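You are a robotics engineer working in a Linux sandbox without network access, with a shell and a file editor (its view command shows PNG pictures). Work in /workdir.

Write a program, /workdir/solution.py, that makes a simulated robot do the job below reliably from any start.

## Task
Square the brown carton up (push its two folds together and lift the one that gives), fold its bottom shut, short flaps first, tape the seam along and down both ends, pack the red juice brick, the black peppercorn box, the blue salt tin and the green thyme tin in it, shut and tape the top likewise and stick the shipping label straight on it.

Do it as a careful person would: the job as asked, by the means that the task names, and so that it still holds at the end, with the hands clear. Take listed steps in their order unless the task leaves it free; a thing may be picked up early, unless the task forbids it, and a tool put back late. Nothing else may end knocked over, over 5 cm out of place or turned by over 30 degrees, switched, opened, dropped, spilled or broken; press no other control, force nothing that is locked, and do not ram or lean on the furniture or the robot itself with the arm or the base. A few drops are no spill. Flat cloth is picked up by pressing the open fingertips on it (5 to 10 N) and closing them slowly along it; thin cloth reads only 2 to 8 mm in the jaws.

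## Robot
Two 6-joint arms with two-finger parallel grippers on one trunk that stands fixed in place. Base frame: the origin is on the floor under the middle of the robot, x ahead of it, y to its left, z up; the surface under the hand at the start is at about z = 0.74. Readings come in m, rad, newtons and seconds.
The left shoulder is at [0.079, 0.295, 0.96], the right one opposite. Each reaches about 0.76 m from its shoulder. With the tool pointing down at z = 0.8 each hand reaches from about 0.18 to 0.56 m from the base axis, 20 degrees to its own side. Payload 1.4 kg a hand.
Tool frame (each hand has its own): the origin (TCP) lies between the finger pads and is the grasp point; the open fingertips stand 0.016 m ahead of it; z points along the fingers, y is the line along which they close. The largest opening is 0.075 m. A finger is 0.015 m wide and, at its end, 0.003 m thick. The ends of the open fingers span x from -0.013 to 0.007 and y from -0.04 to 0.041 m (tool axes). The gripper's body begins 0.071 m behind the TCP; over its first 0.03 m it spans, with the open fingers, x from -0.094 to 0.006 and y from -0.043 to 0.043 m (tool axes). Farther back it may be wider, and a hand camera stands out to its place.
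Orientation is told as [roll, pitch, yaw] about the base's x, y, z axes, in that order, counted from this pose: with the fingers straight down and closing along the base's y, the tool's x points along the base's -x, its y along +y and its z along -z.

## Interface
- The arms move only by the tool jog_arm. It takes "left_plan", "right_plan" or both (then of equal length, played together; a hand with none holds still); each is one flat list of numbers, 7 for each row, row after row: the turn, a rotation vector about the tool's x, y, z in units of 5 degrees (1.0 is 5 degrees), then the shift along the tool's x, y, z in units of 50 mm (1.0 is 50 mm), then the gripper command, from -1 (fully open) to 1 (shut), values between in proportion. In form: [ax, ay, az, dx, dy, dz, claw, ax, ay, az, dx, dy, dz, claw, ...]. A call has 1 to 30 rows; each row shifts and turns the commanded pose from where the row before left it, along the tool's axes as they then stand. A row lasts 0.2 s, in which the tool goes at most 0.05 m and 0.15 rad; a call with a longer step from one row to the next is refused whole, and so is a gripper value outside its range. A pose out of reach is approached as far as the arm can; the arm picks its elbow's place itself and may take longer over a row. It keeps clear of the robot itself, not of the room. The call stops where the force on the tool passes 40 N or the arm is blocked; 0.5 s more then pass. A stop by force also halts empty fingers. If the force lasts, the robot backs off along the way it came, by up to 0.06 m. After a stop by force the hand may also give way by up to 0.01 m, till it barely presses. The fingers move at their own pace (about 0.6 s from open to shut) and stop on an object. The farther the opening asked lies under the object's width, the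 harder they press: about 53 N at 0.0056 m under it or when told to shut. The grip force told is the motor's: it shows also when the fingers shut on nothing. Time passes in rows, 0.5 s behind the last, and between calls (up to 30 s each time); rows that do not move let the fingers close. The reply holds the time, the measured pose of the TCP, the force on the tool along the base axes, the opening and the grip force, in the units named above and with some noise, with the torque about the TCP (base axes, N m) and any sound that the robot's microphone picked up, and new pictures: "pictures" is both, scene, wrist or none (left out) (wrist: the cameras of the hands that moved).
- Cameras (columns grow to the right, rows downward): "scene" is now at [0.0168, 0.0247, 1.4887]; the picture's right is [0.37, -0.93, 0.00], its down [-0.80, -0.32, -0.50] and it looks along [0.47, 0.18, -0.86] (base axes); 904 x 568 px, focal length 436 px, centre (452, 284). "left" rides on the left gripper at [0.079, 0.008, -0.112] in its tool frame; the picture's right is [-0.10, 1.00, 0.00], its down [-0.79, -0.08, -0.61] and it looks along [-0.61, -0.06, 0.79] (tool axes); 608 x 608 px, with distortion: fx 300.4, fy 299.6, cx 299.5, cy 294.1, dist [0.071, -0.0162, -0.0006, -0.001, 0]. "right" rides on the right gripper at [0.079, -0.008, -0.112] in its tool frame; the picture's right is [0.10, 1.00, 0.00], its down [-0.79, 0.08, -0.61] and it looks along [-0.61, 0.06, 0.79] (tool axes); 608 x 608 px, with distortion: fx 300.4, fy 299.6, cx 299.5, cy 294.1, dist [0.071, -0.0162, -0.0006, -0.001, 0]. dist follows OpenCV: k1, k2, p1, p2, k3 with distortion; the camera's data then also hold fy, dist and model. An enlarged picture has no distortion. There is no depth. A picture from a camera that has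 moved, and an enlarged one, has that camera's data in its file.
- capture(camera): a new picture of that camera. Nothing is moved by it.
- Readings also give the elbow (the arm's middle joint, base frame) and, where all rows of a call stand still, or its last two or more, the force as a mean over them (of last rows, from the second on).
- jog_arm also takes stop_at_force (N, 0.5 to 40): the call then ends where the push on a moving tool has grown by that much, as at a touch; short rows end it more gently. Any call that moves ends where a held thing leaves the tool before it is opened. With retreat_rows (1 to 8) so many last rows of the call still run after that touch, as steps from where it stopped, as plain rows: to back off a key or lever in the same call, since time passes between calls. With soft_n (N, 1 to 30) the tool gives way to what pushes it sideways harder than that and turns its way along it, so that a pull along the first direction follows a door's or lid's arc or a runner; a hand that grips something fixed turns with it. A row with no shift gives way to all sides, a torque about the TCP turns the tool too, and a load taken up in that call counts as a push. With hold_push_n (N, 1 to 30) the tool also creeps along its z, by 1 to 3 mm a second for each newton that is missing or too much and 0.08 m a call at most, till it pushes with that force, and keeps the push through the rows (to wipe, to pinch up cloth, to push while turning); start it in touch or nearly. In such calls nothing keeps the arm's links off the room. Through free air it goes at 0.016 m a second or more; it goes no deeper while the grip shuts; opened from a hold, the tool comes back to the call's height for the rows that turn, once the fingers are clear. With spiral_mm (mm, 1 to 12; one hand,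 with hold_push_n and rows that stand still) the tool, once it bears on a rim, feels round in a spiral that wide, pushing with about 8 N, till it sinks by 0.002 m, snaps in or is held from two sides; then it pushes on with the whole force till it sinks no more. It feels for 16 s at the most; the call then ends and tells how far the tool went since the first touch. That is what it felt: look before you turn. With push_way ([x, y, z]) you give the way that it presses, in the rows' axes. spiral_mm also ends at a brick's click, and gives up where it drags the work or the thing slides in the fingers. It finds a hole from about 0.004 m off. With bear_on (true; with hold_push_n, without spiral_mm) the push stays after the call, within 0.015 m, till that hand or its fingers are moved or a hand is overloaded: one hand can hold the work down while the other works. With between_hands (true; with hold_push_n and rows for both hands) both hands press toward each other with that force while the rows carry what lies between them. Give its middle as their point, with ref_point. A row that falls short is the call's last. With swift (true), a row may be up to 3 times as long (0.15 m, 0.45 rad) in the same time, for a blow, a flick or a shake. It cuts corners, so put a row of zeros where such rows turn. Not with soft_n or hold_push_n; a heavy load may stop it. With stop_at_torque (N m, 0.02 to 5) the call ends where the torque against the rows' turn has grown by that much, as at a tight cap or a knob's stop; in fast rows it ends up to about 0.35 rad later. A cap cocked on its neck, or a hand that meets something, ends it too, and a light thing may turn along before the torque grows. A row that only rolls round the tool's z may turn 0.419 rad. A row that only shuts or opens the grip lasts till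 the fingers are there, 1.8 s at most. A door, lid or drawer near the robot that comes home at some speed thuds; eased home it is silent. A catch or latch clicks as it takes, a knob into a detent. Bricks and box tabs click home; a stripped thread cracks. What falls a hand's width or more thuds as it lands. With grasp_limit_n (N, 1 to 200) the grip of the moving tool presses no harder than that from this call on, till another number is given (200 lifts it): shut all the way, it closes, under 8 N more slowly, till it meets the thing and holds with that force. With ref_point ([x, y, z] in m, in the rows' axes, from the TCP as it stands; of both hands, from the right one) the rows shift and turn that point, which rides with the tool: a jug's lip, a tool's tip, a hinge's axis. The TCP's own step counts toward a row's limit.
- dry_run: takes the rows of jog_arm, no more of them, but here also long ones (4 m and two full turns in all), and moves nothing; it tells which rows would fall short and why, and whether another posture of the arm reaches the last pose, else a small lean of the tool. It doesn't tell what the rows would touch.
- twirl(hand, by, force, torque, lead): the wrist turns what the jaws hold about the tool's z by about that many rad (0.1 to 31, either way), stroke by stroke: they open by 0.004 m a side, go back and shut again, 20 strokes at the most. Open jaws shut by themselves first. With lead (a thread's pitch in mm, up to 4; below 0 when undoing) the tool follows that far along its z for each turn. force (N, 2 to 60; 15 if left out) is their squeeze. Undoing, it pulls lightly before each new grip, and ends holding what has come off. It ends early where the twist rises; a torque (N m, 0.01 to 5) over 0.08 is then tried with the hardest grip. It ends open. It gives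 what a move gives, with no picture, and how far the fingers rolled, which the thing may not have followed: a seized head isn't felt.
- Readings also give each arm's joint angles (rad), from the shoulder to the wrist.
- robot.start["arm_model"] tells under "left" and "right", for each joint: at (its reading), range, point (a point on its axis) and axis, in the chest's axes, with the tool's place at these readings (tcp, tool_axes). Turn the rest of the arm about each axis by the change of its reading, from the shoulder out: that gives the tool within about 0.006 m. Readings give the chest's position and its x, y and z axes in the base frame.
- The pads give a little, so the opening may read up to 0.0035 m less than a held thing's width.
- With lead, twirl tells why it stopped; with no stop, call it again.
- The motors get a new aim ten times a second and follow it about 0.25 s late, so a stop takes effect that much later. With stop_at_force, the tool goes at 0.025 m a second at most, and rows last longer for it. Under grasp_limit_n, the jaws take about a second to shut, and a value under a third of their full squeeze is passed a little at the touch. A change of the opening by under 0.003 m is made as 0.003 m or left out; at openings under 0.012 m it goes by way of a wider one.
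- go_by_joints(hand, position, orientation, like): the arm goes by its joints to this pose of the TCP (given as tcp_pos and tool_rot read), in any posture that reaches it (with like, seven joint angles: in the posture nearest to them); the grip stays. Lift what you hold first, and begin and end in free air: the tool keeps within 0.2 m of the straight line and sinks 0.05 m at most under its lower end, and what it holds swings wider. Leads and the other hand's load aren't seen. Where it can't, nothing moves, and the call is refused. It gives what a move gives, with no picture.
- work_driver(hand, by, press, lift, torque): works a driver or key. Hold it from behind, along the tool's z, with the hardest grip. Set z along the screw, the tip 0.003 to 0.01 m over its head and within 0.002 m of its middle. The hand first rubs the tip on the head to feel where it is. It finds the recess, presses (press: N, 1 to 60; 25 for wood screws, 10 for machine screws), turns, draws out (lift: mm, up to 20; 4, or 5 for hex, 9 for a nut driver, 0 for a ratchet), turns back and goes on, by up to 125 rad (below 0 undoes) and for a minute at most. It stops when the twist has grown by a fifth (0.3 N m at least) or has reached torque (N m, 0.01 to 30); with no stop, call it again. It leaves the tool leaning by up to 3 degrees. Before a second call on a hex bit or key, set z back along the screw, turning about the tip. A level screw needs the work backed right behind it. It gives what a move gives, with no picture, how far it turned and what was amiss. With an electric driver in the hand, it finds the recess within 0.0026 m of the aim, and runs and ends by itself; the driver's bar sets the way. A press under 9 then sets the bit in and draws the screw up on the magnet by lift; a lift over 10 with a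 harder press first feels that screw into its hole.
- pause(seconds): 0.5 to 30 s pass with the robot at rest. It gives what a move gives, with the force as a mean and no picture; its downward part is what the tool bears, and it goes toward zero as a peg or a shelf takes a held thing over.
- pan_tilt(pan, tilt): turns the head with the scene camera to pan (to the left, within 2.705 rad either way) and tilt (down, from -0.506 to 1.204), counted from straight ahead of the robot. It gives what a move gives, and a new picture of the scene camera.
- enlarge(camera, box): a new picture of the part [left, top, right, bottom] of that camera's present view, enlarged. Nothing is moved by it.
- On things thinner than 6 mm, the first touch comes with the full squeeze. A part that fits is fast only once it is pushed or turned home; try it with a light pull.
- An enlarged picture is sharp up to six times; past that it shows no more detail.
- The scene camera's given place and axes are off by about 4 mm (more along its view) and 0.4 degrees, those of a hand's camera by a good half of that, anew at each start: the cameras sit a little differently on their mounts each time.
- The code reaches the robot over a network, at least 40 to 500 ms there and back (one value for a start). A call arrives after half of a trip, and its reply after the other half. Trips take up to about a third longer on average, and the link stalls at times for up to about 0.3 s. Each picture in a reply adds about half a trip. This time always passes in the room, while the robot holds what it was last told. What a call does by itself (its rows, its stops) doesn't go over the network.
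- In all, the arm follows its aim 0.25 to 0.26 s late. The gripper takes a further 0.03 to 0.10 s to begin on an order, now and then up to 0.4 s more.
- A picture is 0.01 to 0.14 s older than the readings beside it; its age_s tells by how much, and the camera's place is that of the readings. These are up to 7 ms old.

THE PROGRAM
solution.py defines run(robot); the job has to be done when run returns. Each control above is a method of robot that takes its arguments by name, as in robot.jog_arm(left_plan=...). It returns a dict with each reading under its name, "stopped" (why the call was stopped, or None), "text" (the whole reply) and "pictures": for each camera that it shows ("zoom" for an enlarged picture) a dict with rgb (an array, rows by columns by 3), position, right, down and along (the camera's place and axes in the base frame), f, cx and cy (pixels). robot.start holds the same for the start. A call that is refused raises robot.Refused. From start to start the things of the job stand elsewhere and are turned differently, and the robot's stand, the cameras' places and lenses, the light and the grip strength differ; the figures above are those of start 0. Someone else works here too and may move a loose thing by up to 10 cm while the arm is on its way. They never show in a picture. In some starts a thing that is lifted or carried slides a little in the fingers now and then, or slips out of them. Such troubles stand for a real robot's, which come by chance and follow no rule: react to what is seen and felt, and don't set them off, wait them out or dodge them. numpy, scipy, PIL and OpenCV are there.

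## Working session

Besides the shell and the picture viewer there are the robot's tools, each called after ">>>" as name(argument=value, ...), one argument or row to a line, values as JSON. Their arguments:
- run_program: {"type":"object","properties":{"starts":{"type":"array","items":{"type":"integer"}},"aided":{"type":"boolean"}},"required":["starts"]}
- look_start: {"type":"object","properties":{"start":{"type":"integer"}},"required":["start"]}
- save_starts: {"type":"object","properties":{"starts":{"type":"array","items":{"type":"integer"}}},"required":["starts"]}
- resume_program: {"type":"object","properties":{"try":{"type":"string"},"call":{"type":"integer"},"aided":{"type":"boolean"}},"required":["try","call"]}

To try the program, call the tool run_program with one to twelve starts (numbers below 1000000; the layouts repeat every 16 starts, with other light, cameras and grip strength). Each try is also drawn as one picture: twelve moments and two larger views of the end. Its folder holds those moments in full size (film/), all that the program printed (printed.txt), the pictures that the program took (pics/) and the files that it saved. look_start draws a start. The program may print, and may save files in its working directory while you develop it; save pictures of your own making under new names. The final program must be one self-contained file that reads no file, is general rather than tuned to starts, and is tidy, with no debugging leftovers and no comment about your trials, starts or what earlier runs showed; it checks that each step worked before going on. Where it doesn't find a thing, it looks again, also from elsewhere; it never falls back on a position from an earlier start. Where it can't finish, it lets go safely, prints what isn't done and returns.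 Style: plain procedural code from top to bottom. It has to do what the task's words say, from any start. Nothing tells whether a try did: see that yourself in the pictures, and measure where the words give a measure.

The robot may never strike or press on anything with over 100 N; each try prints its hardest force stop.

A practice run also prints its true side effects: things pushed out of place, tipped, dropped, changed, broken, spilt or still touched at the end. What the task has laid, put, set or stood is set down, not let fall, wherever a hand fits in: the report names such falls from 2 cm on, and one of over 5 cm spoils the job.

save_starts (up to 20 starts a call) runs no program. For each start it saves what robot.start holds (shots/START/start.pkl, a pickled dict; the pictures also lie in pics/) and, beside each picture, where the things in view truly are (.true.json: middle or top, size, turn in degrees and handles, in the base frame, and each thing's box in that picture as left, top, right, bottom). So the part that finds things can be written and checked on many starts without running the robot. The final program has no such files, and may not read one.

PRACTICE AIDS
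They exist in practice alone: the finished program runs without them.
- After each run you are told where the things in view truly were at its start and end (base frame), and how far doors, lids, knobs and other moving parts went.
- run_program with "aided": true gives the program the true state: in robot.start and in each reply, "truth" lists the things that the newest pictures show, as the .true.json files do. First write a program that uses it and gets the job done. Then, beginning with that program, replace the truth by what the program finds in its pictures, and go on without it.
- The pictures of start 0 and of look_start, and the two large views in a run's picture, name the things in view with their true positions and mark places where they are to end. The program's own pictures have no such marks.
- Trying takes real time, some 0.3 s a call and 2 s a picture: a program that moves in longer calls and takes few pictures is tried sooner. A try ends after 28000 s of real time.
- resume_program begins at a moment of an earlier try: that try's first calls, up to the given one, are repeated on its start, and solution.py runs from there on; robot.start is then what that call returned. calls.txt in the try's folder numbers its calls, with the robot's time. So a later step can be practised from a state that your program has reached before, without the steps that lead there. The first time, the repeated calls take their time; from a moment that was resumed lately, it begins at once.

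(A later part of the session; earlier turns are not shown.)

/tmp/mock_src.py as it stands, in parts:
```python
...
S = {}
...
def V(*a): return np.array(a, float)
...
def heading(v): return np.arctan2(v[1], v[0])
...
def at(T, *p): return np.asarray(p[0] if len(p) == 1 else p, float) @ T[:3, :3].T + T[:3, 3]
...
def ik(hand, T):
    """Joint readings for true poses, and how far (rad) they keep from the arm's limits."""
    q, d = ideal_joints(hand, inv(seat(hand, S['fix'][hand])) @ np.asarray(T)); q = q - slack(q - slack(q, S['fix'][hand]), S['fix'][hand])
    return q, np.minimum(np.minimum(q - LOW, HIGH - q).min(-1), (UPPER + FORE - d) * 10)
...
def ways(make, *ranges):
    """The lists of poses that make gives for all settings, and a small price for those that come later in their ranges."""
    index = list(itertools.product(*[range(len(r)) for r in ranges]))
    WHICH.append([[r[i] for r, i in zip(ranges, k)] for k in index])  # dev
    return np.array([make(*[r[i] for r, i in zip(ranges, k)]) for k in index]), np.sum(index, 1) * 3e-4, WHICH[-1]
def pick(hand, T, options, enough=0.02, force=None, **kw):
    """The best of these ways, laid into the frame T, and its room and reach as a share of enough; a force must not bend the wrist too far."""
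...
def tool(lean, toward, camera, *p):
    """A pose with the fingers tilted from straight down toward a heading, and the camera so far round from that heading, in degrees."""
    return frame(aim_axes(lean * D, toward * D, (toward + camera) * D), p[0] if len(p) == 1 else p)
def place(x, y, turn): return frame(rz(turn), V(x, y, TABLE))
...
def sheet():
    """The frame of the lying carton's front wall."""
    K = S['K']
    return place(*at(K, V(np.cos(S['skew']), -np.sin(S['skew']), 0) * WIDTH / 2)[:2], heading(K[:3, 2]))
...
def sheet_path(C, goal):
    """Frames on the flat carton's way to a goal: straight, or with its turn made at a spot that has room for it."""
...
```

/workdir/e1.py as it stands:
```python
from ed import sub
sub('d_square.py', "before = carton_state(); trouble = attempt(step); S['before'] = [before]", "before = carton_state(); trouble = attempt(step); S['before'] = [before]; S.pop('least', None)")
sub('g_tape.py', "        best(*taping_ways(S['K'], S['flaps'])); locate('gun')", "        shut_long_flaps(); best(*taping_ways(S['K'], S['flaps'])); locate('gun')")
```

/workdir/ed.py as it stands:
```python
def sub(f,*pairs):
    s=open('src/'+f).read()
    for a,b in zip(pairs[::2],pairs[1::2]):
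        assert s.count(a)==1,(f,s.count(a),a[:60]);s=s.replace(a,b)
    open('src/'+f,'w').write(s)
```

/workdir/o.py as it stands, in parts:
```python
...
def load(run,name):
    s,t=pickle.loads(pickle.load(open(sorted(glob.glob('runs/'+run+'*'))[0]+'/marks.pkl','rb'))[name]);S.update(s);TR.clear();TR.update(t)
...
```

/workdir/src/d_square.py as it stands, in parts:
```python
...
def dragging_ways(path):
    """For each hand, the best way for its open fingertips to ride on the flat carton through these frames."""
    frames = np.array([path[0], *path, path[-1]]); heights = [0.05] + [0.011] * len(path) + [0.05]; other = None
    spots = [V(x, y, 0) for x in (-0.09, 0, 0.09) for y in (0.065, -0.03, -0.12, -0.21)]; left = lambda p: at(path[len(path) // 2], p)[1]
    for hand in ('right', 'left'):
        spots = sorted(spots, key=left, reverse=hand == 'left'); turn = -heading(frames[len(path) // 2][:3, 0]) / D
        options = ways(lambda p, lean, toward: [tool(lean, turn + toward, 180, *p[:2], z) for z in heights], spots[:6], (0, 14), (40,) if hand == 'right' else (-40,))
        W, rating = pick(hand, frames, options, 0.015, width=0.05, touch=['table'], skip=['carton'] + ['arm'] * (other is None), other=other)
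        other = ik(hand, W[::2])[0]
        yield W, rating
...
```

```bash
cd /workdir && cat src/h_pack.py; cat o.py
```

```text
# ---- packing
FLOOR = TABLE + 2 * BOARD + 0.001
SLOTS = {'red juice brick': (-0.05, 0.034), 'black peppercorn box': (-0.05, -0.034), 'blue salt tin': (0.035, 0.034), 'green thyme tin': (0.035, -0.034)}
def bending_ways(K, flaps, i, angle):
    boards = panels(K, S['skew'], flaps); F, half = boards.pop(8 + (i + 2) % 4)
    steps = [turned(flaps, 1, {i: a}) for a in np.linspace(flaps[1, i], angle * D, 9)]
    def way(*how):
        T = pinch(half[0], *how)
        return [shifted(T, -0.05 * T[:3, 2]), T]
    R, rating = pick('right', F, ways(way, (1, -1), (120, 105, 135), half[0] - V(0.012, 0.027), (1, -1)), 0.012, width=0.03, skip=['arm'], carton=boards); yield R, rating, steps
    pitches = [(p, q) for p in (0, -10, -20, -30) for q in (-20, -30)]
    L, rating = sweep('left', K, i, steps, 0.02, 0.058, pitches, ROLLS, (0, -0.02, 0.02), R, V(-0.04, 0, 0.13) if i % 2 else V(0, 0, 0.09), -1); yield L, rating, steps
def bend_flap(i, angle):
    """Hold the carton by the opposite top flap, and bend this one outward to this angle, from which it springs back."""
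    K = S['K']; ((above, hold), _, steps), (L, _, _) = best(*bending_ways(K, S['flaps'], i, angle))
    pinch_flap('right', above, hold); travel('left', L[0], 0.02); follow(K, {'left': (i, L, 0.02, 5 if i % 2 else 7)}, steps, hold, -1)
    go('left', L[-3], L[-4], L[-5], L[-1]); push('right', hold, 0 * Z); jaws('right', 0.03); go('right', above)
    set_carton(K, S['skew'], turned(steps[-1], 1, {i: angle / 2 * D}))
def bend(i, angle):
    work(lambda: bend_flap(i, angle), lambda: measure(1, some_flaps(1, [i], 10)) and S['flaps'][1, i] < -25 * D)
def item_grip(half, grasp, turn=0):
    """The hand's pose in an item's frame: the jaws close along its y, on its upper part."""
    lean, along, twist = grasp
    return frame(rz(turn * D), 0 * Z) @ tool(lean, twist, 180, (half[0] - half[1]) * along, 0, half[2] - 0.017)
def item_balls(half): return np.column_stack([np.vstack([CORNERS, CORNERS[::2] * V(1, 0, 1), CORNERS[::2] * V(0, 1, 1)]) * (half - 0.006), np.full(16, 0.006)])
def jaws_for(half): return min(2 * half[1] + 0.022, 0.075)
# A grasp is the fingers' lean, their place along the item and their twist; the awkward ones only serve to move an item.
GRASPS = [(lean, 0.5, 0) for lean in (0, 8, 15, 22, -8, 32)]
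AWKWARD = [(lean, along, twist) for twist in (0, 14, -14) for along in (0.5, -1) for lean in (-24, 15, 28, 40)]
def taking_way(name, G, grasp, hand='left'):
    """The best way down onto this item in this frame, by this grasp."""
    half = S['things'][name][0][1]; turns = range(0, 360, 20) if abs(half[0] - half[1]) < 0.001 else (0, 180)
    return pick(hand, G, ways(lambda t: [shifted(item_grip(half, grasp, t), z * Z) for z in (0.08, 0)], turns), 0.008, width=jaws_for(half), skip=[name])
def take_item(name, grasp, hand='left'):
    G, half = S['things'][name][0]; (_, grip), _ = best(taking_way(name, G, grasp, hand))[0]
    take(hand, name, inv(G) @ grip, jaws_for(half), 2 * half[1], 10); carry(hand, inv(item_grip(half, grasp)), item_balls(half)); S['load'][hand] = Z, 0 * Z
    go(hand, shifted(pose(hand), 0.08 * Z))
def any_grasp(name, G, hands=HANDS):
    """The best grasp and hand for this item in this frame, and their rating."""
    choices = [(grasp, hand) for grasp in GRASPS + AWKWARD for hand in hands]
    return search(lambda how: [taking_way(name, G, *how)[1]], choices, np.arange(len(choices)) * 0.005)
def shoving_width(name): return min(2 * S['things'][name][0][1][1] - 0.025, 0.07)
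def shoving_way(name, axis, force, step, hand):
    """The best way for both fingertips to push a thing by this step, from behind along this axis."""
    G, half = S['things'][name][0]; behind = V(*G[:2, 3], TABLE) - axis * (dot(np.abs(axis @ G[:3, :3]), half) + 0.005)
    stops = (0, 0.012, 0.09), (0, 0.012, 0), (0, 0, 0), (0.5, 0, 0), (1, 0, 0), (1, 0.012, 0), (1, 0.012, 0.09)
    def way(pitch, roll, camera, height):
        R = rz(heading(axis)) @ rx(roll * D) @ aim_axes(pitch * D, 0, camera * D); flank = (2 - height) * half[2] * max(-np.tan(pitch * D), 0)
        return [frame(R, behind + part * step - (back + flank) * axis + height * half[2] * Z - up * unit(R[:, 2] - 0.5 * Z)) for part, back, up in stops]
    options = ways(way, (55, 45, 30, 15, 0, -10, -20), (0, 15, -15, 30, -30, 45, -45), (0, 180), (0.9, 1.35))
    moving = [(np.array([shifted(T, part * step) for part, _, _ in stops]), half) for T, half in S['things'][name]]
    return pick(hand, np.eye(4), options, 0.004, force * axis, width=shoving_width(name), skip=[name], touch=['carton'], tips=8, carton=moving + S['things']['carton'])
def shove(name, axis, force, step, hand):
    (near, behind, *on, back, off), _ = best(shoving_way(name, axis, force, step, hand))[0]
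    P('  shove', name, hand, np.round(step, 3), force)  # dev
    travel(hand, near, shoving_width(name)); go(hand, between(near, behind, 0.8)); servo(hand, behind, limit=5); push(hand, on, force * axis, 0.04)
    loc(on[-1], 'shoved')  # dev
    set_thing(name, shifted(S['at'][name], step)); push(hand, back, 0 * Z); go(hand, off)
def shove_item(name):
    """Push an item that cannot be gripped where it lies along the table, to where it can."""
    G, half = S['things'][name][0]; choices = [(level(a * D), 1, far * level(a * D), hand) for far in (0.04, 0.08, 0.12) for a in range(0, 360, 15) for hand in HANDS]
    def rate(how):
        T = shifted(G, how[2]); yield min(inside(T[:3, 3]) - 0.04, clearance([(shifted(G, t * how[2]), half) for t in (0.33, 0.67, 1)], name) + 0.004) / 0.008
        yield any_grasp(name, T)[1]
        yield shoving_way(name, *how)[1]
    shove(name, *search(rate, choices, [3 * norm(how[2]) for how in choices])[0]); park(); locate(name)
# About where the carton will stand open for packing.
PACKING = place(0.44, -0.03, 160 * D) @ offset(0, 0, HEIGHT / 2 + BOARD)
def handy(name, G):
    """How well an item in this frame can be taken while the carton stands open for packing."""
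    things = S['things']; S['things'] = dict(things, carton=panels(PACKING, 90 * D, V((90, 90, 90, 90), (-45, -52, 0, 0)) * D))
    rating = min(box_gap(b, G[:3, 3]) for b in S['things']['carton']) / 0.08, max(taking_way(name, G, grasp)[1] for grasp in GRASPS); S['things'] = things
    return min(rating)
def aloof(G):
    """How well an item in this frame keeps out of the room that the opening will take up."""
    return min([box_gap(b, G[:3, 3]) for b in S['busy']], default=1) / 0.04 - 1
def move_item(name, work):
    """Set an item down on a free spot, far from the place of the work, and handy for packing if there is such a spot."""
    def carry_item():
        locate(name)
        if any_grasp(name, S['things'][name][0][0])[1] < 0: shove_item(name)
        G, half = S['things'][name][0]; grasps = {hand: any_grasp(name, G, [hand]) for hand in HANDS}; choices, prices = [], []
        def rate(how):
            T, grasp, hand = how
            yield min(grasps[hand][1] + 0.3, max(aloof(T), 0.05))
            yield min(inside(T[:3, 3]) - 0.04, clearance([(shifted(T, half[2] * Z), half), (T, half)], name) - 0.015) / 0.02
            yield taking_way(name, T, grasp, hand)[1]
            yield max(handy(name, T), 0.4)
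        for ((grasp, hand), _), p in itertools.product(grasps.values(), spread_over(S['at']['table'] @ offset(0, 0, half[2]), TOP[1], 0.025)):
            for turn in (0, 0.6, -0.6)[:1 + 2 * int(half[0] > half[1])] * int(0.22 < norm((p - BASE[hand])[:2]) < 0.56):
                choices.append((frame(rz(heading(p - BASE['left' if p[1] > -0.3 else hand]) + turn), p), grasp, hand))
                prices.append(0.5 - min(norm(p[:2] - work[:2, 3]), 0.45) + 0.02 * min((GRASPS + AWKWARD).index(grasp), 8) + 0.03 * (hand == 'right'))
        (goal, grasp, hand), rating = search(rate, choices, prices); (_, down), _ = best(taking_way(name, goal, grasp, hand))[0]
        P('  item', name, hand, np.round(G[:2, 3], 3), np.round(goal[:2, 3], 3), grasp, round(rating, 2))  # dev
        if rating < 0: raise Failed('there is no free spot for the %s' % name)
        take_item(name, grasp, hand); _, G, T = S['taken'][hand]; S['taken'][hand] = name, down @ inv(T) @ G, down; put_back(hand)
    def seen():
        park(); locate(name)
        return True
    persist(carry_item, seen, 4, strict=True)
def plan_room(rate, choices, prices):
    """The best choice, its rating, and the items that have to be moved for it, if that helps much."""
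    choice, rating = search(rate, choices, prices); items = {name: S['things'].pop(name) for name in ITEMS if name in S['things'] and rating < 0.75}; in_the_way = []
    other, better = search(rate, choices, prices) if items else (choice, rating)
    if better > rating + 0.25:
        choice, rating = other, better
        for name in items:
            S['things'][name] = items[name]
            if search(rate, [choice], [0])[1] < rating - 0.15: in_the_way.append(name); del S['things'][name]
    S['things'].update(items)
    return choice, rating, in_the_way
def make_room(rate, choices, prices):
    """The best of these frames for the carton and its rating, with the items moved out of its way."""
    choice, rating, in_the_way = plan_room(rate, choices, prices)
    for name in in_the_way: move_item(name, choice)
    return choice, rating
def floor(): return frame(rz(heading(np.sign(S['K'][0, 0]) * S['K'][:3, 0])), V(*S['K'][:2, 3], FLOOR))
def slots(name):
    """The places for an item, on the carton's floor or on what is packed, and their prices; its own corner is cheapest."""
    own = V(*SLOTS[name], 0); free = [V(x, y, 0) for x in (-0.065, -0.05, -0.025, 0, 0.02, 0.035, 0.05, 0.065) for y in (0.034, -0.034)]
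    tops = [at(inv(floor()), at(T, 0, 0, half[2])) for T, half in S['packed'].values() if T[2, 3] < FLOOR + 0.03]
    return free + tops, [(norm(p - own) > 0) * 0.3 + norm(p - own) for p in free] + [0.55] * len(tops)
def packing_ways(name, grasp, slot):
    """The best way to take this item by this grasp, and to set it on this place in the carton."""
    G, half = S['things'][name][0]; grip = item_grip(half, grasp)
    yield taking_way(name, G, grasp)
    def way(tilt, pitch, turn, du, lean):
        T = frame(rx(tilt * D) @ ry(pitch * D) @ rz(turn * D), slot + V(du, 0, half[2] + 0.015)) @ grip; entry, mouth = tool(lean, 0, 180, -0.06, 0, 0.207), tool(lean, 0, 180, -0.02, 0, 0.152)
        over = shifted(T, V(0, -T[1, 2] * 0.03, 0.04))
        return [entry, mouth, between(mouth, over, 0.6), over, T]
    options = ways(way, np.copysign(V(12, 17, 22), slot[1]), (0, 6, -6, 12), (0, 10, -10), (0, 0.006, -0.006), (15, 25)); carry('left', inv(grip), item_balls(half))
    rated = pick('left', floor(), options, 0.01, width=2 * half[1] + 0.008, skip=[name]); carry('left', None, None)
    yield rated
def put_in(name):
    """Take an item gently with the left hand, and set it down in its corner of the carton."""
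    def plan(): return search(lambda a: (r for _, r in packing_ways(name, a, slot)), GRASPS, np.arange(len(GRASPS)) * 0.02)
    def fit(slot): return search(lambda a: [list(packing_ways(name, a, slot))[1][1]], GRASPS[:3], np.arange(3) * 0.1)[1]
    def lower():
        go('left', way[1]); servo('left', way[1], 1); go('left', *way[2:4], speed=0.08); servo('left', way[3], limit=6)
        go('left', way[4], speed=0.05); push('left', shifted(way[4], -0.012 * Z), -3 * Z); T = pose('left') @ inv(item_grip(half, grasp))
        loc(np.eye(4), name)  # dev
        if T[2, 3] > FLOOR + slot[2] + half[2] + 0.022 or opening('left') < half[1]: raise Failed('the %s does not get to the bottom' % name)
        release('left', 2 * half[1] + 0.01); S['packed'][name] = frame(rz(heading(T[:3, 0])), V(*T[:2, 3], FLOOR + slot[2] + half[2])), half
        P('   item', TR.get(name), np.round(T[:3, 3], 3))  # dev
    locate(name); slot = search(lambda slot: [fit(slot) + 0.75], *slots(name))[0]; room = fit(slot); grasp, rating = plan()
    P('  slot', name, slot, round(room, 2))  # dev
    if rating < min(0.5, room - 0.25): move_item(name, S['K']); grasp, rating = plan()
    _, (way, _) = best(*packing_ways(name, grasp, slot)); half = S['things'][name][0][1]
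    take_item(name, grasp); travel('left', way[0], speed=0.15); trouble = attempt(lower)
    go('left', *[T for T in way[:0:-1] if T[2, 3] > tip('left')[2] - 0.015], way[0])
    if trouble: raise Failed(trouble)
# The items' red and blue against their green, as logarithms, beyond those of the card.
TINTS = {None: (0, 0), 'red juice brick': (0.7, 0.3), 'black peppercorn box': (-0.2, 0.28), 'blue salt tin': (-0.55, 0.6), 'green thyme tin': (-0.5, 0)}
def seen_inside(pic):
    """The boxes round the items that show on the carton's floor."""
    F = floor() @ offset(-0.09, -0.07, 0); grid = np.stack(np.meshgrid(np.arange(180), np.arange(140), [34]), -1)[:, :, 0] / 1000; found = {}
    tint = np.log(sample(cv2.GaussianBlur(pic['rgb'], (0, 0), 1.5), pixel(pic, at(F, grid))) + 4); tint = tint[..., ::2] - tint[..., 1:2]; tint -= np.median(tint, (0, 1))
    nearest = norm(tint[:, :, None] - np.array(list(TINTS.values()))).argmin(-1); taken = np.zeros(nearest.shape, np.uint8)
    for name in ITEMS:
        mask = np.uint8(cv2.blur(np.float32(nearest == list(TINTS).index(name)) * (1 - taken), (15, 15)) > 0.4)
        for rim in cv2.findContours(mask, cv2.RETR_EXTERNAL, cv2.CHAIN_APPROX_SIMPLE)[0]:
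            if cv2.contourArea(rim) < 650: continue
            middle, size, turn = cv2.minAreaRect(rim); height = ITEMS[name][2]; cv2.drawContours(taken, [rim], -1, 1, cv2.FILLED); cv2.drawContours(taken, [rim], -1, 1, 7)
            found[name] = box(F @ frame(rz(turn * D), V(*middle, height * 500) / 1000), *V(*size) / 1000, height)
    return found
def is_packed(name):
    """Look into the carton, and note where the items have come to lie."""
    park(); seen = seen_inside(close_up(S['K'][:3, 3], 0.14))
    P('  inside', *[(n[:3], np.round(at(inv(floor()), T[:3, 3])[:2], 3), np.round(half[:2] * 2, 3)) for n, (T, half) in seen.items()])  # dev
    for n in seen.keys() & {name, *S['packed']}:
        if n not in S['packed'] or S['packed'][n][0][2, 3] < FLOOR + 0.045: S['packed'][n] = seen[n]; S['at'].pop(n, None); S['things'].pop(n, None)
    S['things']['packed'] = list(S['packed'].values())
    return measure() and name in S['packed']
def pack():
    """Spread the top flaps that are in the way, and put the items in."""
    S['packed'] = {}; bend(sides(S['K'], (0, 2))[0], -85); bend(ends(S['K'])[0], -110)
    mark('spread')  # dev
    for name in SLOTS: work(lambda: put_in(name), lambda: is_packed(name))
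    del S['things']['packed']
# offline helper: from o import *; load('082_start10','surveyed'); p=pic(file)
import json,glob,time,sys,pickle,re
for f in sorted(glob.glob('src/*.py')): exec(compile(open(f).read(),f,'exec'),globals())
def P(*a): print(*a)
def load(run,name):
    s,t=pickle.loads(pickle.load(open(sorted(glob.glob('runs/'+run+'*'))[0]+'/marks.pkl','rb'))[name]);S.update(s);TR.clear();TR.update(t)
def joints(h): return S['aim'][h]
def pic(f):
    p=json.load(open(f[:-4]+'.json'));p={k:(np.array(v) if isinstance(v,list) else v) for k,v in p.items()};p['rgb']=cv2.imread(f)[:,:,::-1].copy();p=picture(p)
    if 'zoom' in f or 'scene' in f: p['T']=p['T']@nudge(S.get('head',np.zeros(6)))
    return p
def zoom_of(d,n):
    calls=[int(l.split()[0]) for l in open(d+'/calls.txt') if 'enlarge' in l];files=sorted(glob.glob(d+'/pics/*_zoom.png'),key=lambda f:int(f.split('/')[-1].split('_')[0]))
    return files[max(k for k,c in enumerate(calls) if c<=n)]
def put(n,x,y,t): set_thing(n,frame(rz(t*D),V(x,y,TABLE+(KINDS[n][1] if n in KINDS else ITEMS[n][2]/2))))
def layout(lay,loose=False):
    load('107_start81','s1'); S.update(apart=0.005,quiet=True,missed=[]); S['fix']={h:np.zeros(24) for h in HANDS}
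    if lay in '89': put('table',0.346,-0.337,-45); put('label',0.496,-0.141,-45); put('leaflet',0.392,-0.467,-45); put('gun',0.02,-0.485,-34); C=place(0.251,-0.18,-45*D)
    else: put('table',0.452,-0.377,-45); put('label',0.627,-0.218,-38); put('leaflet',0.477,-0.514,-45); put('gun',0.162,-0.557,-44); C=place(0.368,-0.245,-76*D)
    set_carton(lying(C,2*D),2*D,np.zeros((2,4)))
    if not loose:
        for n in ('gun',*ITEMS): S['things'].pop(n); S['at'].pop(n)
def opening(h): return S['width'][h]
def scene(f):
    p=json.load(open(f[:-4]+'.json'));p={k:(np.array(v) if isinstance(v,list) else v) for k,v in p.items()};p['rgb']=cv2.imread(f)[:,:,::-1].copy()
    return view('scene',p)
```

```bash
cd /workdir && (time python mock.py 111_start89 s1 3) 2>&1 | tail -30; ls /tmp/mark_*
```

```text
  feeder [ 0.028 -0.35   0.   ] opening [ 0.42  -0.005] 32
  item blue salt tin right [0.407 0.167] [ 0.22  -0.566] (32, 0.5, 0) 0.4
  item green thyme tin right [ 0.43  -0.234] [ 0.238 -0.796] (0, 0.5, 0) 0.4
  item black peppercorn box right [0.284 0.013] [ 0.15  -0.708] (0, 0.5, 0) 0.4
  item red juice brick right [0.529 0.055] [ 0.609 -0.283] (28, -1, -14) 0.4
  shove label right [ 0.02 -0.02  0.  ] 10.5
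   low shove [0.1]
  shove label left [-0.106 -0.107  0.   ] 10.5
  shove label left [-0.106 -0.107  0.   ] 10.5
  shove label right [-0.035 -0.036  0.   ] 10.5
  opening [ 0.42  -0.005] 32 0.96 []
  gun spot [ 0.016 -0.492] 3 0.66 ready 1.0
  opening spot [ 0.42  -0.005] 32 0.96
   low drag [-1.7, -1.8]
TROUBLE the hands cannot reach that
   low move_carton [-84.7]
TROUBLE the hands cannot reach that
   low move_carton [-84.7]
TROUBLE the hands cannot reach that
   low move_carton [-84.7]
TROUBLE the hands cannot reach that
   low move_carton [-84.7]
TROUBLE the hands cannot reach that
TROUBLE the hands cannot reach that
Stopped, as the hands cannot reach that. Not done: standing it bottom up, folding the bottom, taping the bottom, turning the carton over, packing, folding the top, taping the top, putting the gun back, putting the feeder back, sticking the label on.
FAILED standing it bottom up the hands cannot reach that

real	3m11.852s
user	3m4.643s
sys	0m7.342s
/tmp/mark_111_start89_s2.pkl
/tmp/mark_111_start89_s3.pkl
/tmp/mark_2_s2.pkl
/tmp/mark_2_s3.pkl
/tmp/mark_2_s4.pkl
```

```bash
cd /workdir && cat > x40.py <<'E'
from o import *
def lm(tag):
    s=pickle.loads(pickle.load(open('/tmp/mark_%s.pkl'%tag,'rb')))[0];S.update(s)
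lm('111_start89_s2');S['quiet']=False
goal=place(0.42,-0.005,32*D)
path,r=sheet_path(sheet(),goal)
print(r,len(path));print([(round(T[0,3],2),round(T[1,3],2),round(heading(T[:3,0])/D)) for T in path])
def dragging_ways(path):
    frames = np.array([path[0], *path, path[-1]]); heights = [0.05] + [0.011] * len(path) + [0.05]; other = None
    spots = [V(x, y, 0) for x in (-0.09, 0, 0.09) for y in (0.065, -0.03, -0.12, -0.21)]; left = lambda p: at(path[len(path) // 2], p)[1]
    for hand in ('right', 'left'):
        spots = sorted(spots, key=left, reverse=hand == 'left'); turn = -heading(frames[len(path) // 2][:3, 0]) / D
        options = ways(lambda p, lean, toward, camera: [tool(lean, turn + toward, camera, *p[:2], z) for z in heights], spots[:9], (0, 14,-14), (40,) if hand == 'right' else (-40,), (180,135,-135,90,-90))
        W, rating = pick(hand, frames, options, 0.015, width=0.05, touch=['table'], skip=['carton'] + ['arm'] * (other is None), other=other)
        other = ik(hand, W[::2])[0]
        yield W, rating
for n in (len(path),len(path)*3//4,len(path)//2,4):
    t=time.time();print(n,[round(r,2) for _,r in dragging_ways(path[:n])],time.time()-t)
E
python x40.py
```

```text
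  search 1 price 0.32
1 32
[(np.float64(0.25), np.float64(-0.18), -45), (np.float64(0.26), np.float64(-0.17), -45), (np.float64(0.28), np.float64(-0.16), -45), (np.float64(0.29), np.float64(-0.14), -45), (np.float64(0.3), np.float64(-0.13), -45), (np.float64(0.31), np.float64(-0.12), -45), (np.float64(0.33), np.float64(-0.1), -45), (np.float64(0.34), np.float64(-0.09), -45), (np.float64(0.35), np.float64(-0.08), -45), (np.float64(0.37), np.float64(-0.07), -45), (np.float64(0.38), np.float64(-0.05), -45), (np.float64(0.37), np.float64(-0.05), -39), (np.float64(0.37), np.float64(-0.04), -34), (np.float64(0.36), np.float64(-0.04), -28), (np.float64(0.35), np.float64(-0.04), -23), (np.float64(0.35), np.float64(-0.03), -17), (np.float64(0.34), np.float64(-0.03), -12), (np.float64(0.33), np.float64(-0.03), -6), (np.float64(0.33), np.float64(-0.03), -1), (np.float64(0.32), np.float64(-0.03), 5), (np.float64(0.31), np.float64(-0.03), 10), (np.float64(0.3), np.float64(-0.03), 16), (np.float64(0.3), np.float64(-0.04), 21), (np.float64(0.29), np.float64(-0.04), 27), (np.float64(0.29), np.float64(-0.04), 32), (np.float64(0.3), np.float64(-0.04), 32), (np.float64(0.32), np.float64(-0.03), 32), (np.float64(0.34), np.float64(-0.03), 32), (np.float64(0.36), np.float64(-0.02), 32), (np.float64(0.38), np.float64(-0.02), 32), (np.float64(0.4), np.float64(-0.01), 32), (np.float64(0.42), np.float64(-0.01), 32)]
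  chose right [array([ 0.09, -0.03,  0.  ]), 14, 40, -135] 0.015 {}
  chose left [array([-0.09 ,  0.065,  0.   ]), 14, -40, 135] -0.0543 {'plate': ((-0.045), 25), 'arm': ((-0.054), 33), 'self': ((-0.044), 28)}
32 [np.float64(1.0), np.float64(-3.62)] 1.2254867553710938
  chose right [array([ 0.09, -0.03,  0.  ]), 0, 40, 180] 0.015 {}
  chose left [array([-0.09 ,  0.065,  0.   ]), 14, -40, 90] -0.0454 {'arm': ((-0.042), 11), 'self': ((-0.045), 24)}
24 [np.float64(1.0), np.float64(-3.03)] 0.44364380836486816
  chose right [array([ 0.09, -0.03,  0.  ]), 0, 40, 180] 0.015 {}
  chose left [array([-0.09 ,  0.065,  0.   ]), 14, -40, 135] 0.0021 {'arm': ((0.007), 11), 'self': ((0.002), 1)}
16 [np.float64(1.0), np.float64(0.14)] 0.3729667663574219
  chose right [array([ 0.09, -0.03,  0.  ]), 0, 40, 180] 0.015 {}
  chose left [array([-0.09 ,  0.065,  0.   ]), -14, -40, -90] 0.0145 {'arm': ((0.014), 1)}
4 [np.float64(1.0), np.float64(0.97)] 0.11500811576843262
```

```bash
cd /workdir && cat > e_.py <<'E'
from ed import sub
sub('d_square.py', "options = ways(lambda p, lean, toward: [tool(lean, turn + toward, 180, *p[:2], z) for z in heights], spots[:6], (0, 14), (40,) if hand == 'right' else (-40,))",
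"toward = turn + (40 if hand == 'right' else -40)\n        options = ways(lambda p, lean, camera: [tool(lean, toward, camera, *p[:2], z) for z in heights], spots[:9], (0, 14, -14), (180, 135, -135, 90, -90))")
E
python e_.py; (time FROM=s2 python mock.py 111_start89 s1 99) 2>&1 | tail -40
```

```text
  opening spot [ 0.42  -0.005] 32 0.96
  move left [ 0.405 -0.025  0.868] 155 0.88
   low tip_over [2.5, -6.5, 1.0]
TROUBLE the hands cannot reach that
   low tip_over [2.5, -6.5, 1.0]
TROUBLE the hands cannot reach that
   low tip_over [2.5, -6.5, 1.0]
TROUBLE the hands cannot reach that
TROUBLE the hands cannot reach that
Stopped, as the hands cannot reach that. Not done: turning the carton over, packing, folding the top, taping the top, putting the gun back, putting the feeder back, sticking the label on.
FAILED turning the carton over the hands cannot reach that

real	1m20.206s
user	1m15.272s
sys	0m5.096s
```

```bash
cd /workdir && cat src/f_fold.py
```

```text
# ---- carrying the carton by a flap
def upper_end(K): return int(K[2, 2] > 0)
def carton_path(K, goal):
    """The carton's frames on its way between two places, lifted only if it is to be tipped, and a rating of the room that it has."""
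    shape = S['skew'], S['flaps']
    tipped = norm(K[2, :3] - goal[2, :3]) > 0.5; swung = [shifted(goal, sway * goal[:3, 1]) for sway in (-0.04, 0.04) if tipped and abs(goal[2, 2]) > 0.7]
    path = [K] + [shifted(resting(between(K, goal, t), *shape), (0.02 if tipped else 0.002) * Z) for t in np.linspace(0, 1, 7)] + [goal]
    return path, min([clearance(panels(T, *shape)) for T in path[2::2] + swung] + [inside(at(goal, CORNERS * V(0.065, 0.04, 0.03)))]) / 0.02
def landing(goal):
    """This frame for the carton, or one beside it that is wholly on the table if the carton is tipped on its way there."""
    tipped = norm(S['K'][2, :3] - goal[2, :3]) > 0.5
    return shifted(goal, tipped * max(0.005 - inside(at(goal, CORNERS * V(LENGTH, WIDTH, HEIGHT) / 2)), 0) * S['at']['table'][:3, 0])
def carry_ways(goal, end):
    """The best pinch of each hand on each flap of one end, for the carton's way to this frame."""
    K = S['K']; skew, flaps = S['skew'], S['flaps']; goal = landing(goal); boards = panels(np.eye(4), skew, flaps); path, room = carton_path(K, goal)
    frames = np.array([K] + path + [goal]); moving = stages([(T, skew, flaps) for T in frames])
    for k in range(4 + 4 * end, 8 + 4 * end):
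        F, half = boards[k]
        def way(*how):
            T = pinch(half[0], *how); back = shifted(T, -0.05 * T[:3, 2])
            return F @ np.array([back] + [T] * len(path) + [back])
        options = ways(way, (1, -1), (45, 60, 30, 75, 15, 90, 0, 105, -15), (0, 0.025, 0.05), (1, -1))
        for hand in HANDS:
            poses, rating = pick(hand, frames, options, 0.012, width=0.03, skip=['arm'], carton=moving[:k] + moving[k + 1:])
            yield poses, min(room, rating) - 0.1 * (flaps[end, k % 4] > -20 * D) - 0.3 * (flaps[end, k % 4] > 15 * D) - 5 * (flaps[end, k % 4] > 56 * D) - 0.4 * S['missed'].count(k), hand, k
def move_carton(goal, end):
    """Pinch a flap of one end, and carry the carton to this frame."""
    (near, grip, *way, down, off), _, hand, flap = best(max(carry_ways(goal, end), key=lambda w: w[1]))[0]
    P('  move', hand, np.round(goal[:3, 3], 3), round(heading(goal[:3, 0]) / D), round(_, 2))  # dev
    S['missed'].append(flap); pinch_flap(hand, near, grip); S['missed'] = []; go(hand, *way); feel_flap(hand); go(hand, down, speed=0.05); servo(hand, down, limit=5); jaws(hand, 0.03)
    loc(np.eye(4), 'down')  # dev
    set_carton(landing(goal), S['skew'], S['flaps']); go(hand, off, speed=0.06)
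def bring(goal, slack=1):
    """Bring the standing carton into this frame, unless it is there within so many times the usual."""
    def there(k=1): return S['K'][2, 2] * goal[2, 2] > 0.7 and norm((S['K'] - goal)[:3, 3]) < 0.02 * k and norm((S['K'] - goal)[:3, 0]) < 7 * D * k
    if not there(slack): persist(lambda: move_carton(goal, upper_end(goal)), lambda: measure(4, 6) and there(), 4)
def work(step, done, strict=False):
    """Do a step on the standing carton, which is first brought back to its spot if it has drifted far, or if a try has failed."""
    tries = iter(((2, 0), (0.6, -0.7), (1, -0.7), (1, -0.7)))
    def placed_step():
        slack, least = next(tries)
        if S['flaps'][upper_end(S['K'])].min() < 56 * D: attempt(bring, S['spot'], slack)
        S['least'] = least; step()
    persist(placed_step, done, 4, strict)
def standing(x, y, turn, end):
    """The frame of the carton standing with this end up."""
    return resting(frame(rz(turn) @ rx(np.pi * (1 - end)), V(x, y, 1)), S['skew'], S['flaps'])
# ---- folding the flaps of the upper end
def hinge(K, i, way=1):
    """The frame at the middle of an upper flap's hinge: z up, and x inward, or outward for the other way."""
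    T, half = panels(K, S['skew'])[i]
    return frame(rz(heading(-way * T[:3, 2])), T[:3, 3] + half[1] * Z)
def on_flap(angle, pitch, roll, camera, side, r, width):
    """The pose, in a hinge's frame, in which the outer finger's pad bears on the flap at this angle; the fingers lean inward by pitch, along the hinge by roll."""
    R = ry(-pitch * D) @ rx(roll * D) @ aim_axes(0, 0, camera * D)
    return frame(R, r * V(np.sin(angle), 0, np.cos(angle)) + BOARD / 2 * V(-np.cos(angle), 0, np.sin(angle)) + side * Y + np.sign(R[0, 1]) * R[:, 1] * width / 2)
def sweep(hand, K, i, states, width, r, pitches, rolls, sides, other=None, away=V(-0.04, 0, 0.07), sense=1, room=0.008):
    """The best way for this hand's outer pad to follow an upper flap through these states of the flaps, and its rating."""
    angles = np.array([sense * f[upper_end(K), i] for f in states]); angles[0] -= 9 * D
    def way(pitch, roll, side, camera):
        T = [on_flap(a, p, roll, camera, side, r, width) for a, p in zip(angles, np.interp(angles, angles[[0, -1]], pitch))]
        return [shifted(T[0], V(-0.03, 0, 0.015))] + T + [shifted(T[-1], away)]
    moving = stages([(K, S['skew'], f) for f in [states[0], *states, states[-1]]])
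    return pick(hand, hinge(K, i, sense), ways(way, pitches, rolls, sides, (90, -90)), room, width=width, touch=['carton'], tips=12, skip=['arm'] * (other is None), carton=moving,
                other=None if other is None else ik(OTHER[hand], other)[0])
def sides(K, flaps): return sorted(flaps, key=lambda i: -hinge(K, i)[1, 3])
def states(flaps, end, which, *rows): return [turned(flaps, end, dict(zip(which, np.array(row) * D))) for row in rows]
def follow(K, jobs, steps, hold=None, sense=1):
    """Let each hand lead its flap through these states, harder while it lags; a job is the flap, the way, the jaws' opening and the force."""
    end = upper_end(K)
    for k, f in enumerate(steps):
        inward = {hand: hinge(K, i, sense)[:3, :3] @ V(np.cos(f[end, i]), 0, -sense * np.sin(f[end, i])) for hand, (i, *_) in jobs.items()}; more = dict.fromkeys(jobs, 0)
        for _ in range(4):
            aims = {}
            for hand, (i, W, width, force) in jobs.items():
                F = inward[hand] * (min(force, 1 + 2 * k) + more[hand]); aims[hand] = bear(hand, W[k + 1], F, -np.sign(W[k + 1][:3, 1] @ inward[hand]) * Y * width / 2)
                if hold is not None: aims[OTHER[hand]] = bear(OTHER[hand], hold, -F * V(1, 1, 0) - 7 * Z)
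            play(aims, 0.07)
            loc(K, 'fold')  # dev
            lags = {hand: dot(W[k + 1][:3, 3] - tip(hand), inward[hand]) for hand, (_, W, *_) in jobs.items()}
            if max(lags.values()) < 0.012: break
            more = {hand: more[hand] + 3 * (lags[hand] > 0.012) for hand in jobs}
        if max(lags.values()) > 0.02: raise Failed('a flap is stuck')
def long_flaps(end, degrees): return some_flaps(end, (0, 2), degrees)
def ends(K): return sorted((1, 3), key=lambda i: hinge(K, i)[0, 3])
ROLLS = (0, 15, -15, 30, -30, 45, -45)
# How a pinched short flap goes on under the outer finger from half shut: its angle, the fingers' pitch and their opening.
PRESSES = [[(angle, -54 + (last + 54) * part, width) for angle, part, width in ((64, 0.33, 0.018), (76, 0.67, 0.028), (88, 1, 0.035))] for last in (0, -15, -30)]
def crease_way(hand, K, flaps, i, other=None):
    """The best way for this hand to pinch an upper flap and turn it halfway in, and then to press a short flap down or to leave a long one."""
    end = upper_end(K); short = i % 2; first = [(a, -a, 0) for a in np.linspace(min(flaps[end, i] / D, 45), 54 if short else 58, 5 + 3 * (flaps[end, i] < -20 * D))]
    endings = PRESSES if short else [[(last, -last, 0)] for last in (74, 70, 66, 62)]
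    def clear_of(T): return shifted(T, 0.042 * unit(unit(T[:3, 3] * V(1, 0, 1)) - T[:3, 2] / 2))
    def way(roll, side, camera, k):
        T = [on_flap(angle * D, pitch, roll, camera, side, 0.056, width) for angle, pitch, width in first + endings[k]]
        return [clear_of(T[0])] + T + [shifted(T[-1], V(-0.02, 0, 0.075)) if short else clear_of(T[-1])]
    moving = stages([(K, S['skew'], turned(flaps, end, {i: angle * D})) for angle, *_ in [first[0], *first, *endings[0], [42 if short else 66]]])
    rolls, sides = (ROLLS + (60, -60), (0, 0.02, -0.02, 0.04, -0.04)) if short else ((70, -70, 65, -65, 60, -60, 50, -50, 40, -40), (0.088, -0.088, 0.078, -0.078))
    poses, prices, which = ways(way, rolls, sides, (90, -90), range(len(endings))); options = poses, prices + (not short) * 0.0012 * (np.arange(len(poses)) % 4), which
    return pick(hand, hinge(K, i), options, 0.012, width=0.035 if short else 0.01, touch=['carton'], tips=12, skip=['arm'] * (other is None), other=other, carton=moving)
def pinch_flap(hand, near, grip, width=0.04): travel(hand, near, width); go(hand, grip, speed=0.06); servo(hand, grip, limit=4); grab_flap(hand)
def turn_flap(hand, i, way, lever):
    """Turn a pinched upper flap along this way, pressing the carton on the table so far inward of the hinge."""
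    for T in way:
        point = at(inv(T), at(hinge(S['K'], i), lever, 0, 0)); force = min(7, 0.16 / np.abs(give(hand, ik(hand, T)[0], Z, point)).max())
        if attempt(push, hand, T, -force * Z, point=point): push(hand, T, -0.6 * force * Z, point=point)
        feel_flap(hand)
        loc(S['K'], 'turn')  # dev
def press_down(hand, T, forces, **kw):
    """Press the fingertips down to this pose, harder while they stay above it."""
    for force in forces:
        push(hand, T, -force * Z, **kw)
        loc(S['K'], 'press')  # dev
        if tip(hand)[2] - T[2, 3] < 0.007: return
def set_flaps(angles): set_carton(S['K'], S['skew'], turned(S['flaps'], upper_end(S['K']), {i: a * D for i, a in angles.items()}))
def crease(i):
    """Fold a short upper flap in with one hand, and let it spring back to about half shut."""
    way, _, hand = best(max([(*crease_way(hand, S['K'], S['flaps'], i), hand) for hand in HANDS], key=lambda w: w[1]))[0]
    pinch_flap(hand, *way[:2]); turn_flap(hand, i, way[2:-4], 0.04)
    for T, (_, _, width) in zip(way[-4:-1], PRESSES[0]): press_down(hand, T, (5, 8, 11), widths={hand: width})
    play({hand: bear(hand, way[-2:-5:-1])}, 0.08); go(hand, way[-1]); set_flaps({i: 45})
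def pressing_way(K, i, r, steps, L):
    """The right hand's way over a long flap, onto it at r from its hinge, down with it and off it, through five states of the flaps and clear of these poses of the left hand."""
    angle = steps[0][upper_end(K), i]; on, flat = r * V(np.sin(angle), 0, np.cos(angle)) + 0.002 * Z, V(r, 0, 0.002)
    def way(side, lean, toward, camera): return [tool(lean, toward, camera, p + side * Y) for p in (on + 0.035 * Z, on, flat, flat, V(r - 0.02, 0, 0.07))]
    options = ways(way, (0, 0.025, -0.025, 0.05, -0.05), (8, 18, 28), range(0, 360, 45), (0, 90, -90, 180)); options[1].reshape(5, 3, 8, 4)[:, 2, :, 3] += 0.005
    return pick('right', hinge(K, i), options, 0.012, width=0, touch=['carton'], other=ik('left', L)[0], carton=stages([(K, S['skew'], f) for f in steps]))
def long_flap_ways(K, flaps, i, other=None):
    """The left hand's way to turn a long flap halfway in, and the right hand's ways to press it flat and, before that, to hold the opposite one down if it is folded."""
    end = upper_end(K); k = (i + 2) % 4; now, opposite = flaps[end, [i, k]] / D
    L, rating = crease_way('left', K, turned(flaps, end, {k: 80 * D} if opposite > 20 else {}), i, other); yield L, rating
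    last = np.arccos(unit(at(inv(hinge(K, i)), L[-2][:3, 3]) * V(1, 0, 1))[2]) / D
    yield pressing_way(K, i, 0.056, states(flaps, end, [i], [last], [last], [90], [90], [44]), L[-2:])
    if opposite > 20: yield pressing_way(K, k, 0.046, states(flaps, end, (i, k), (now, opposite), (now, opposite), (now, 90), (last, 90), (last, 60)), L[1:-1:2])
def press_on(R, force):
    travel('right', R[0], 0); servo('right', between(R[0], R[1], 0.6)); push('right', R[1], -force * Z)
def press_off(R): play({'right': bear('right', R[[1, -1]], np.outer((-2, 0), Z))}, 0.06)
def fold_long_flap(i, L, R, opposite=None, leave=None):
    """Turn a long flap halfway in with the left hand; let the right hand leave the flaps that it holds, and press this one flat."""
    lever = 0.02 if S['flaps'][upper_end(S['K']), i] < -20 * D else 0.05; pinch_flap('left', *L[:2])
    if opposite is not None: press_on(opposite, 1); push('right', between(*opposite[1:3], 0.6), -5 * Z); press_down('right', opposite[2], (9, 12))
    turn_flap('left', i, L[2:-2], lever); set_flaps({i: 58})
    if leave is not None: go('right', leave)
    turn_flap('left', i, L[-2:-1], lever); set_flaps({i: 66})
    if opposite is not None: press_off(opposite)
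    press_on(R, 6)
    loc(S['K'], 'both')  # dev
    push('left', L[-2], 0 * Z); jaws('left', 0.014); go('left', L[-1]); press_down('right', R[2], (13, 17, 21)); press_off(R); set_flaps({i: 44, 1: 87, 3: 87})
def locking_ways(K, flaps):
    """The right hand's way down with the far short flap, the left hand's with the near one, and the ways with the left long flap."""
    end = upper_end(K); near, far = ends(K); long = sides(K, (0, 2))[0]; a, b = flaps[end, [near, far]] / D
    steps = states(flaps, end, (near, far), (a, b), (65, b + 3), (80, b + 10), (92, 68), (92, 82), (92, 92))
    way = np.sign(hinge(K, far)[:3, 1] @ hinge(K, long)[:3, 0]); later = states(steps[-1], end, [long], [20], [40], [60])
    R, rating = sweep('right', K, far, steps + later, 0.075, 0.067, [(p, 0) for p in (0, -15)], -way * V(20, 25, 15), way * V(0.034, 0.028), away=0.1 * Z, room=0.004); yield R, rating, steps
    yield sweep('left', K, near, steps, 0.03, 0.05, [(p, p) for p in (45, 55, 35)], ROLLS, way * V(0.012, 0.022), R[4:7])
    yield from long_flap_ways(K, steps[-1], long, ik('right', R[-2:])[0])
def lock_short_flaps():
    """Hold both short flaps down with the right hand's open fingers, and fold the left long flap over them."""
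    K = S['K']; near, far = ends(K); (R, _, steps), (L, _), (turn, _), (press, _) = best(*locking_ways(K, S['flaps']))
    travel('right', R[0], 0.075); travel('left', L[0], 0.03); servo('right', R[1])
    follow(K, {'left': (near, L, 0.03, 5), 'right': (far, R, 0.075, 3)}, steps)
    push('right', R[-2], -4 * Z); go('left', L[-1]); set_carton(K, S['skew'], steps[-1])
    loc(K, 'held')  # dev
    fold_long_flap(sides(K, (0, 2))[0], turn, press, leave=R[-1])
def folded(i, least=30):
    end = upper_end(S['K'])
    return measure(3, some_flaps(end, [i], 12)) and S['flaps'][end, i] > least * D
def shut_long_flaps():
    """Fold each long flap that still stands too steep to be caught for taping."""
    for i in sides(S['K'], (0, 2)):
        if S['flaps'][upper_end(S['K']), i] < 36 * D: work(lambda: fold_long_flap(i, *[way for way, _ in best(*long_flap_ways(S['K'], S['flaps'], i))]), lambda: folded(i, 36))
def shut_end():
    """Fold the upper end shut, short flaps first."""
    end = upper_end(S['K']); left = sides(S['K'], (0, 2))[0]
    for i in ends(S['K']): work(lambda: crease(i), lambda: folded(i))
    mark('creased%d' % end)  # dev
    work(lock_short_flaps, lambda: folded(left) and S['flaps'][end, [1, 3]].min() > 75 * D)
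    mark('locked%d' % end)  # dev
    shut_long_flaps()
# ---- turning the carton over
def clasp(side, way, along):
    """A pose in the carton's frame with the open fingertips on a long wall; the fingers slant a little toward a heading in that wall."""
    z = V(np.cos(way * D), 0, np.sin(way * D)) * np.sin(14 * D) - side * np.cos(14 * D) * Y
    return frame(axes(z, side * Y), V(along, side * (WIDTH / 2 + BOARD + 0.001), 0.01))
def tipping_ways(spot):
    """The carton's way to this place, and on over its far end; and each hand's best clasp for that."""
    K = S['K']; ahead = np.sign(K[0, 0]); square = frame(rz(heading(spot[:3, 0]) - heading(ahead * K[:3, 0])) @ K[:3, :3], V(*spot[:2, 3], K[2, 3]))
    path, room = carton_path(square, resting(square @ frame(ry(-ahead * 90 * D), 0 * Z), S['skew'], S['flaps'])); yield path[-1], room
    for hand, side in zip(HANDS, np.sign(K[1, 1]) * V(1, -1)):
        def way(toward):
            T = clasp(side, toward, -0.03 * ahead); back = shifted(T, side * 0.03 * Y); W = [G @ T for G in path]
            return [frame(W[0][:3, :3], at(K, p[:3, 3])) for p in (back, T)] + W + [path[-1] @ back]
        yield pick(hand, np.eye(4), ways(way, range(0, 360, 10)), 0.012, width=0.04, skip=['arm', 'carton'])
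def tip_over():
    """Take the carton between both hands by its long walls, and lay it on its far end."""
    places = list(itertools.product(np.arange(0.37, 0.52, 0.03), (0, 0.02, -0.02), V(0, 3, -3, 6, -6) * D))
    spot, rating = make_room(lambda T: (r for _, r in tipping_ways(T)), [place(*p) for p in places], [norm(V(x - 0.43, y)) + abs(t) / 2 for x, y, t in places])
    (goal, _), (L, _), (R, _) = best(*tipping_ways(spot))
    P('  tip', np.round(spot[:2, 3], 3), rating)  # dev
    def hold(k, force, speed=0.08):
        F = force * unit((L[k] - R[k])[:3, 3]); play({'left': bear('left', L[k], -F), 'right': bear('right', R[k], F)}, speed)
        loc(np.eye(4), k)  # dev
    travel('left', L[0], 0.04); travel('right', R[0], 0.04)
    for hand, W in zip(HANDS, (L, R)): servo(hand, between(W[0], W[1], 0.5))
    hold(1, 5, 0.03); hold(2, 6, 0.04); hold(2, 9)
    if abs(norm(tip('left') - tip('right')) - WIDTH - 2 * BOARD) > 0.015: raise Failed('the carton is not between the hands')
    for k in range(3, len(L) - 1): hold(k, 9)
    hold(-2, 0, 0.03); play({'left': bear('left', L[-1]), 'right': bear('right', R[-1])}, 0.06)
    set_carton(goal, S['skew'], S['flaps'])
```

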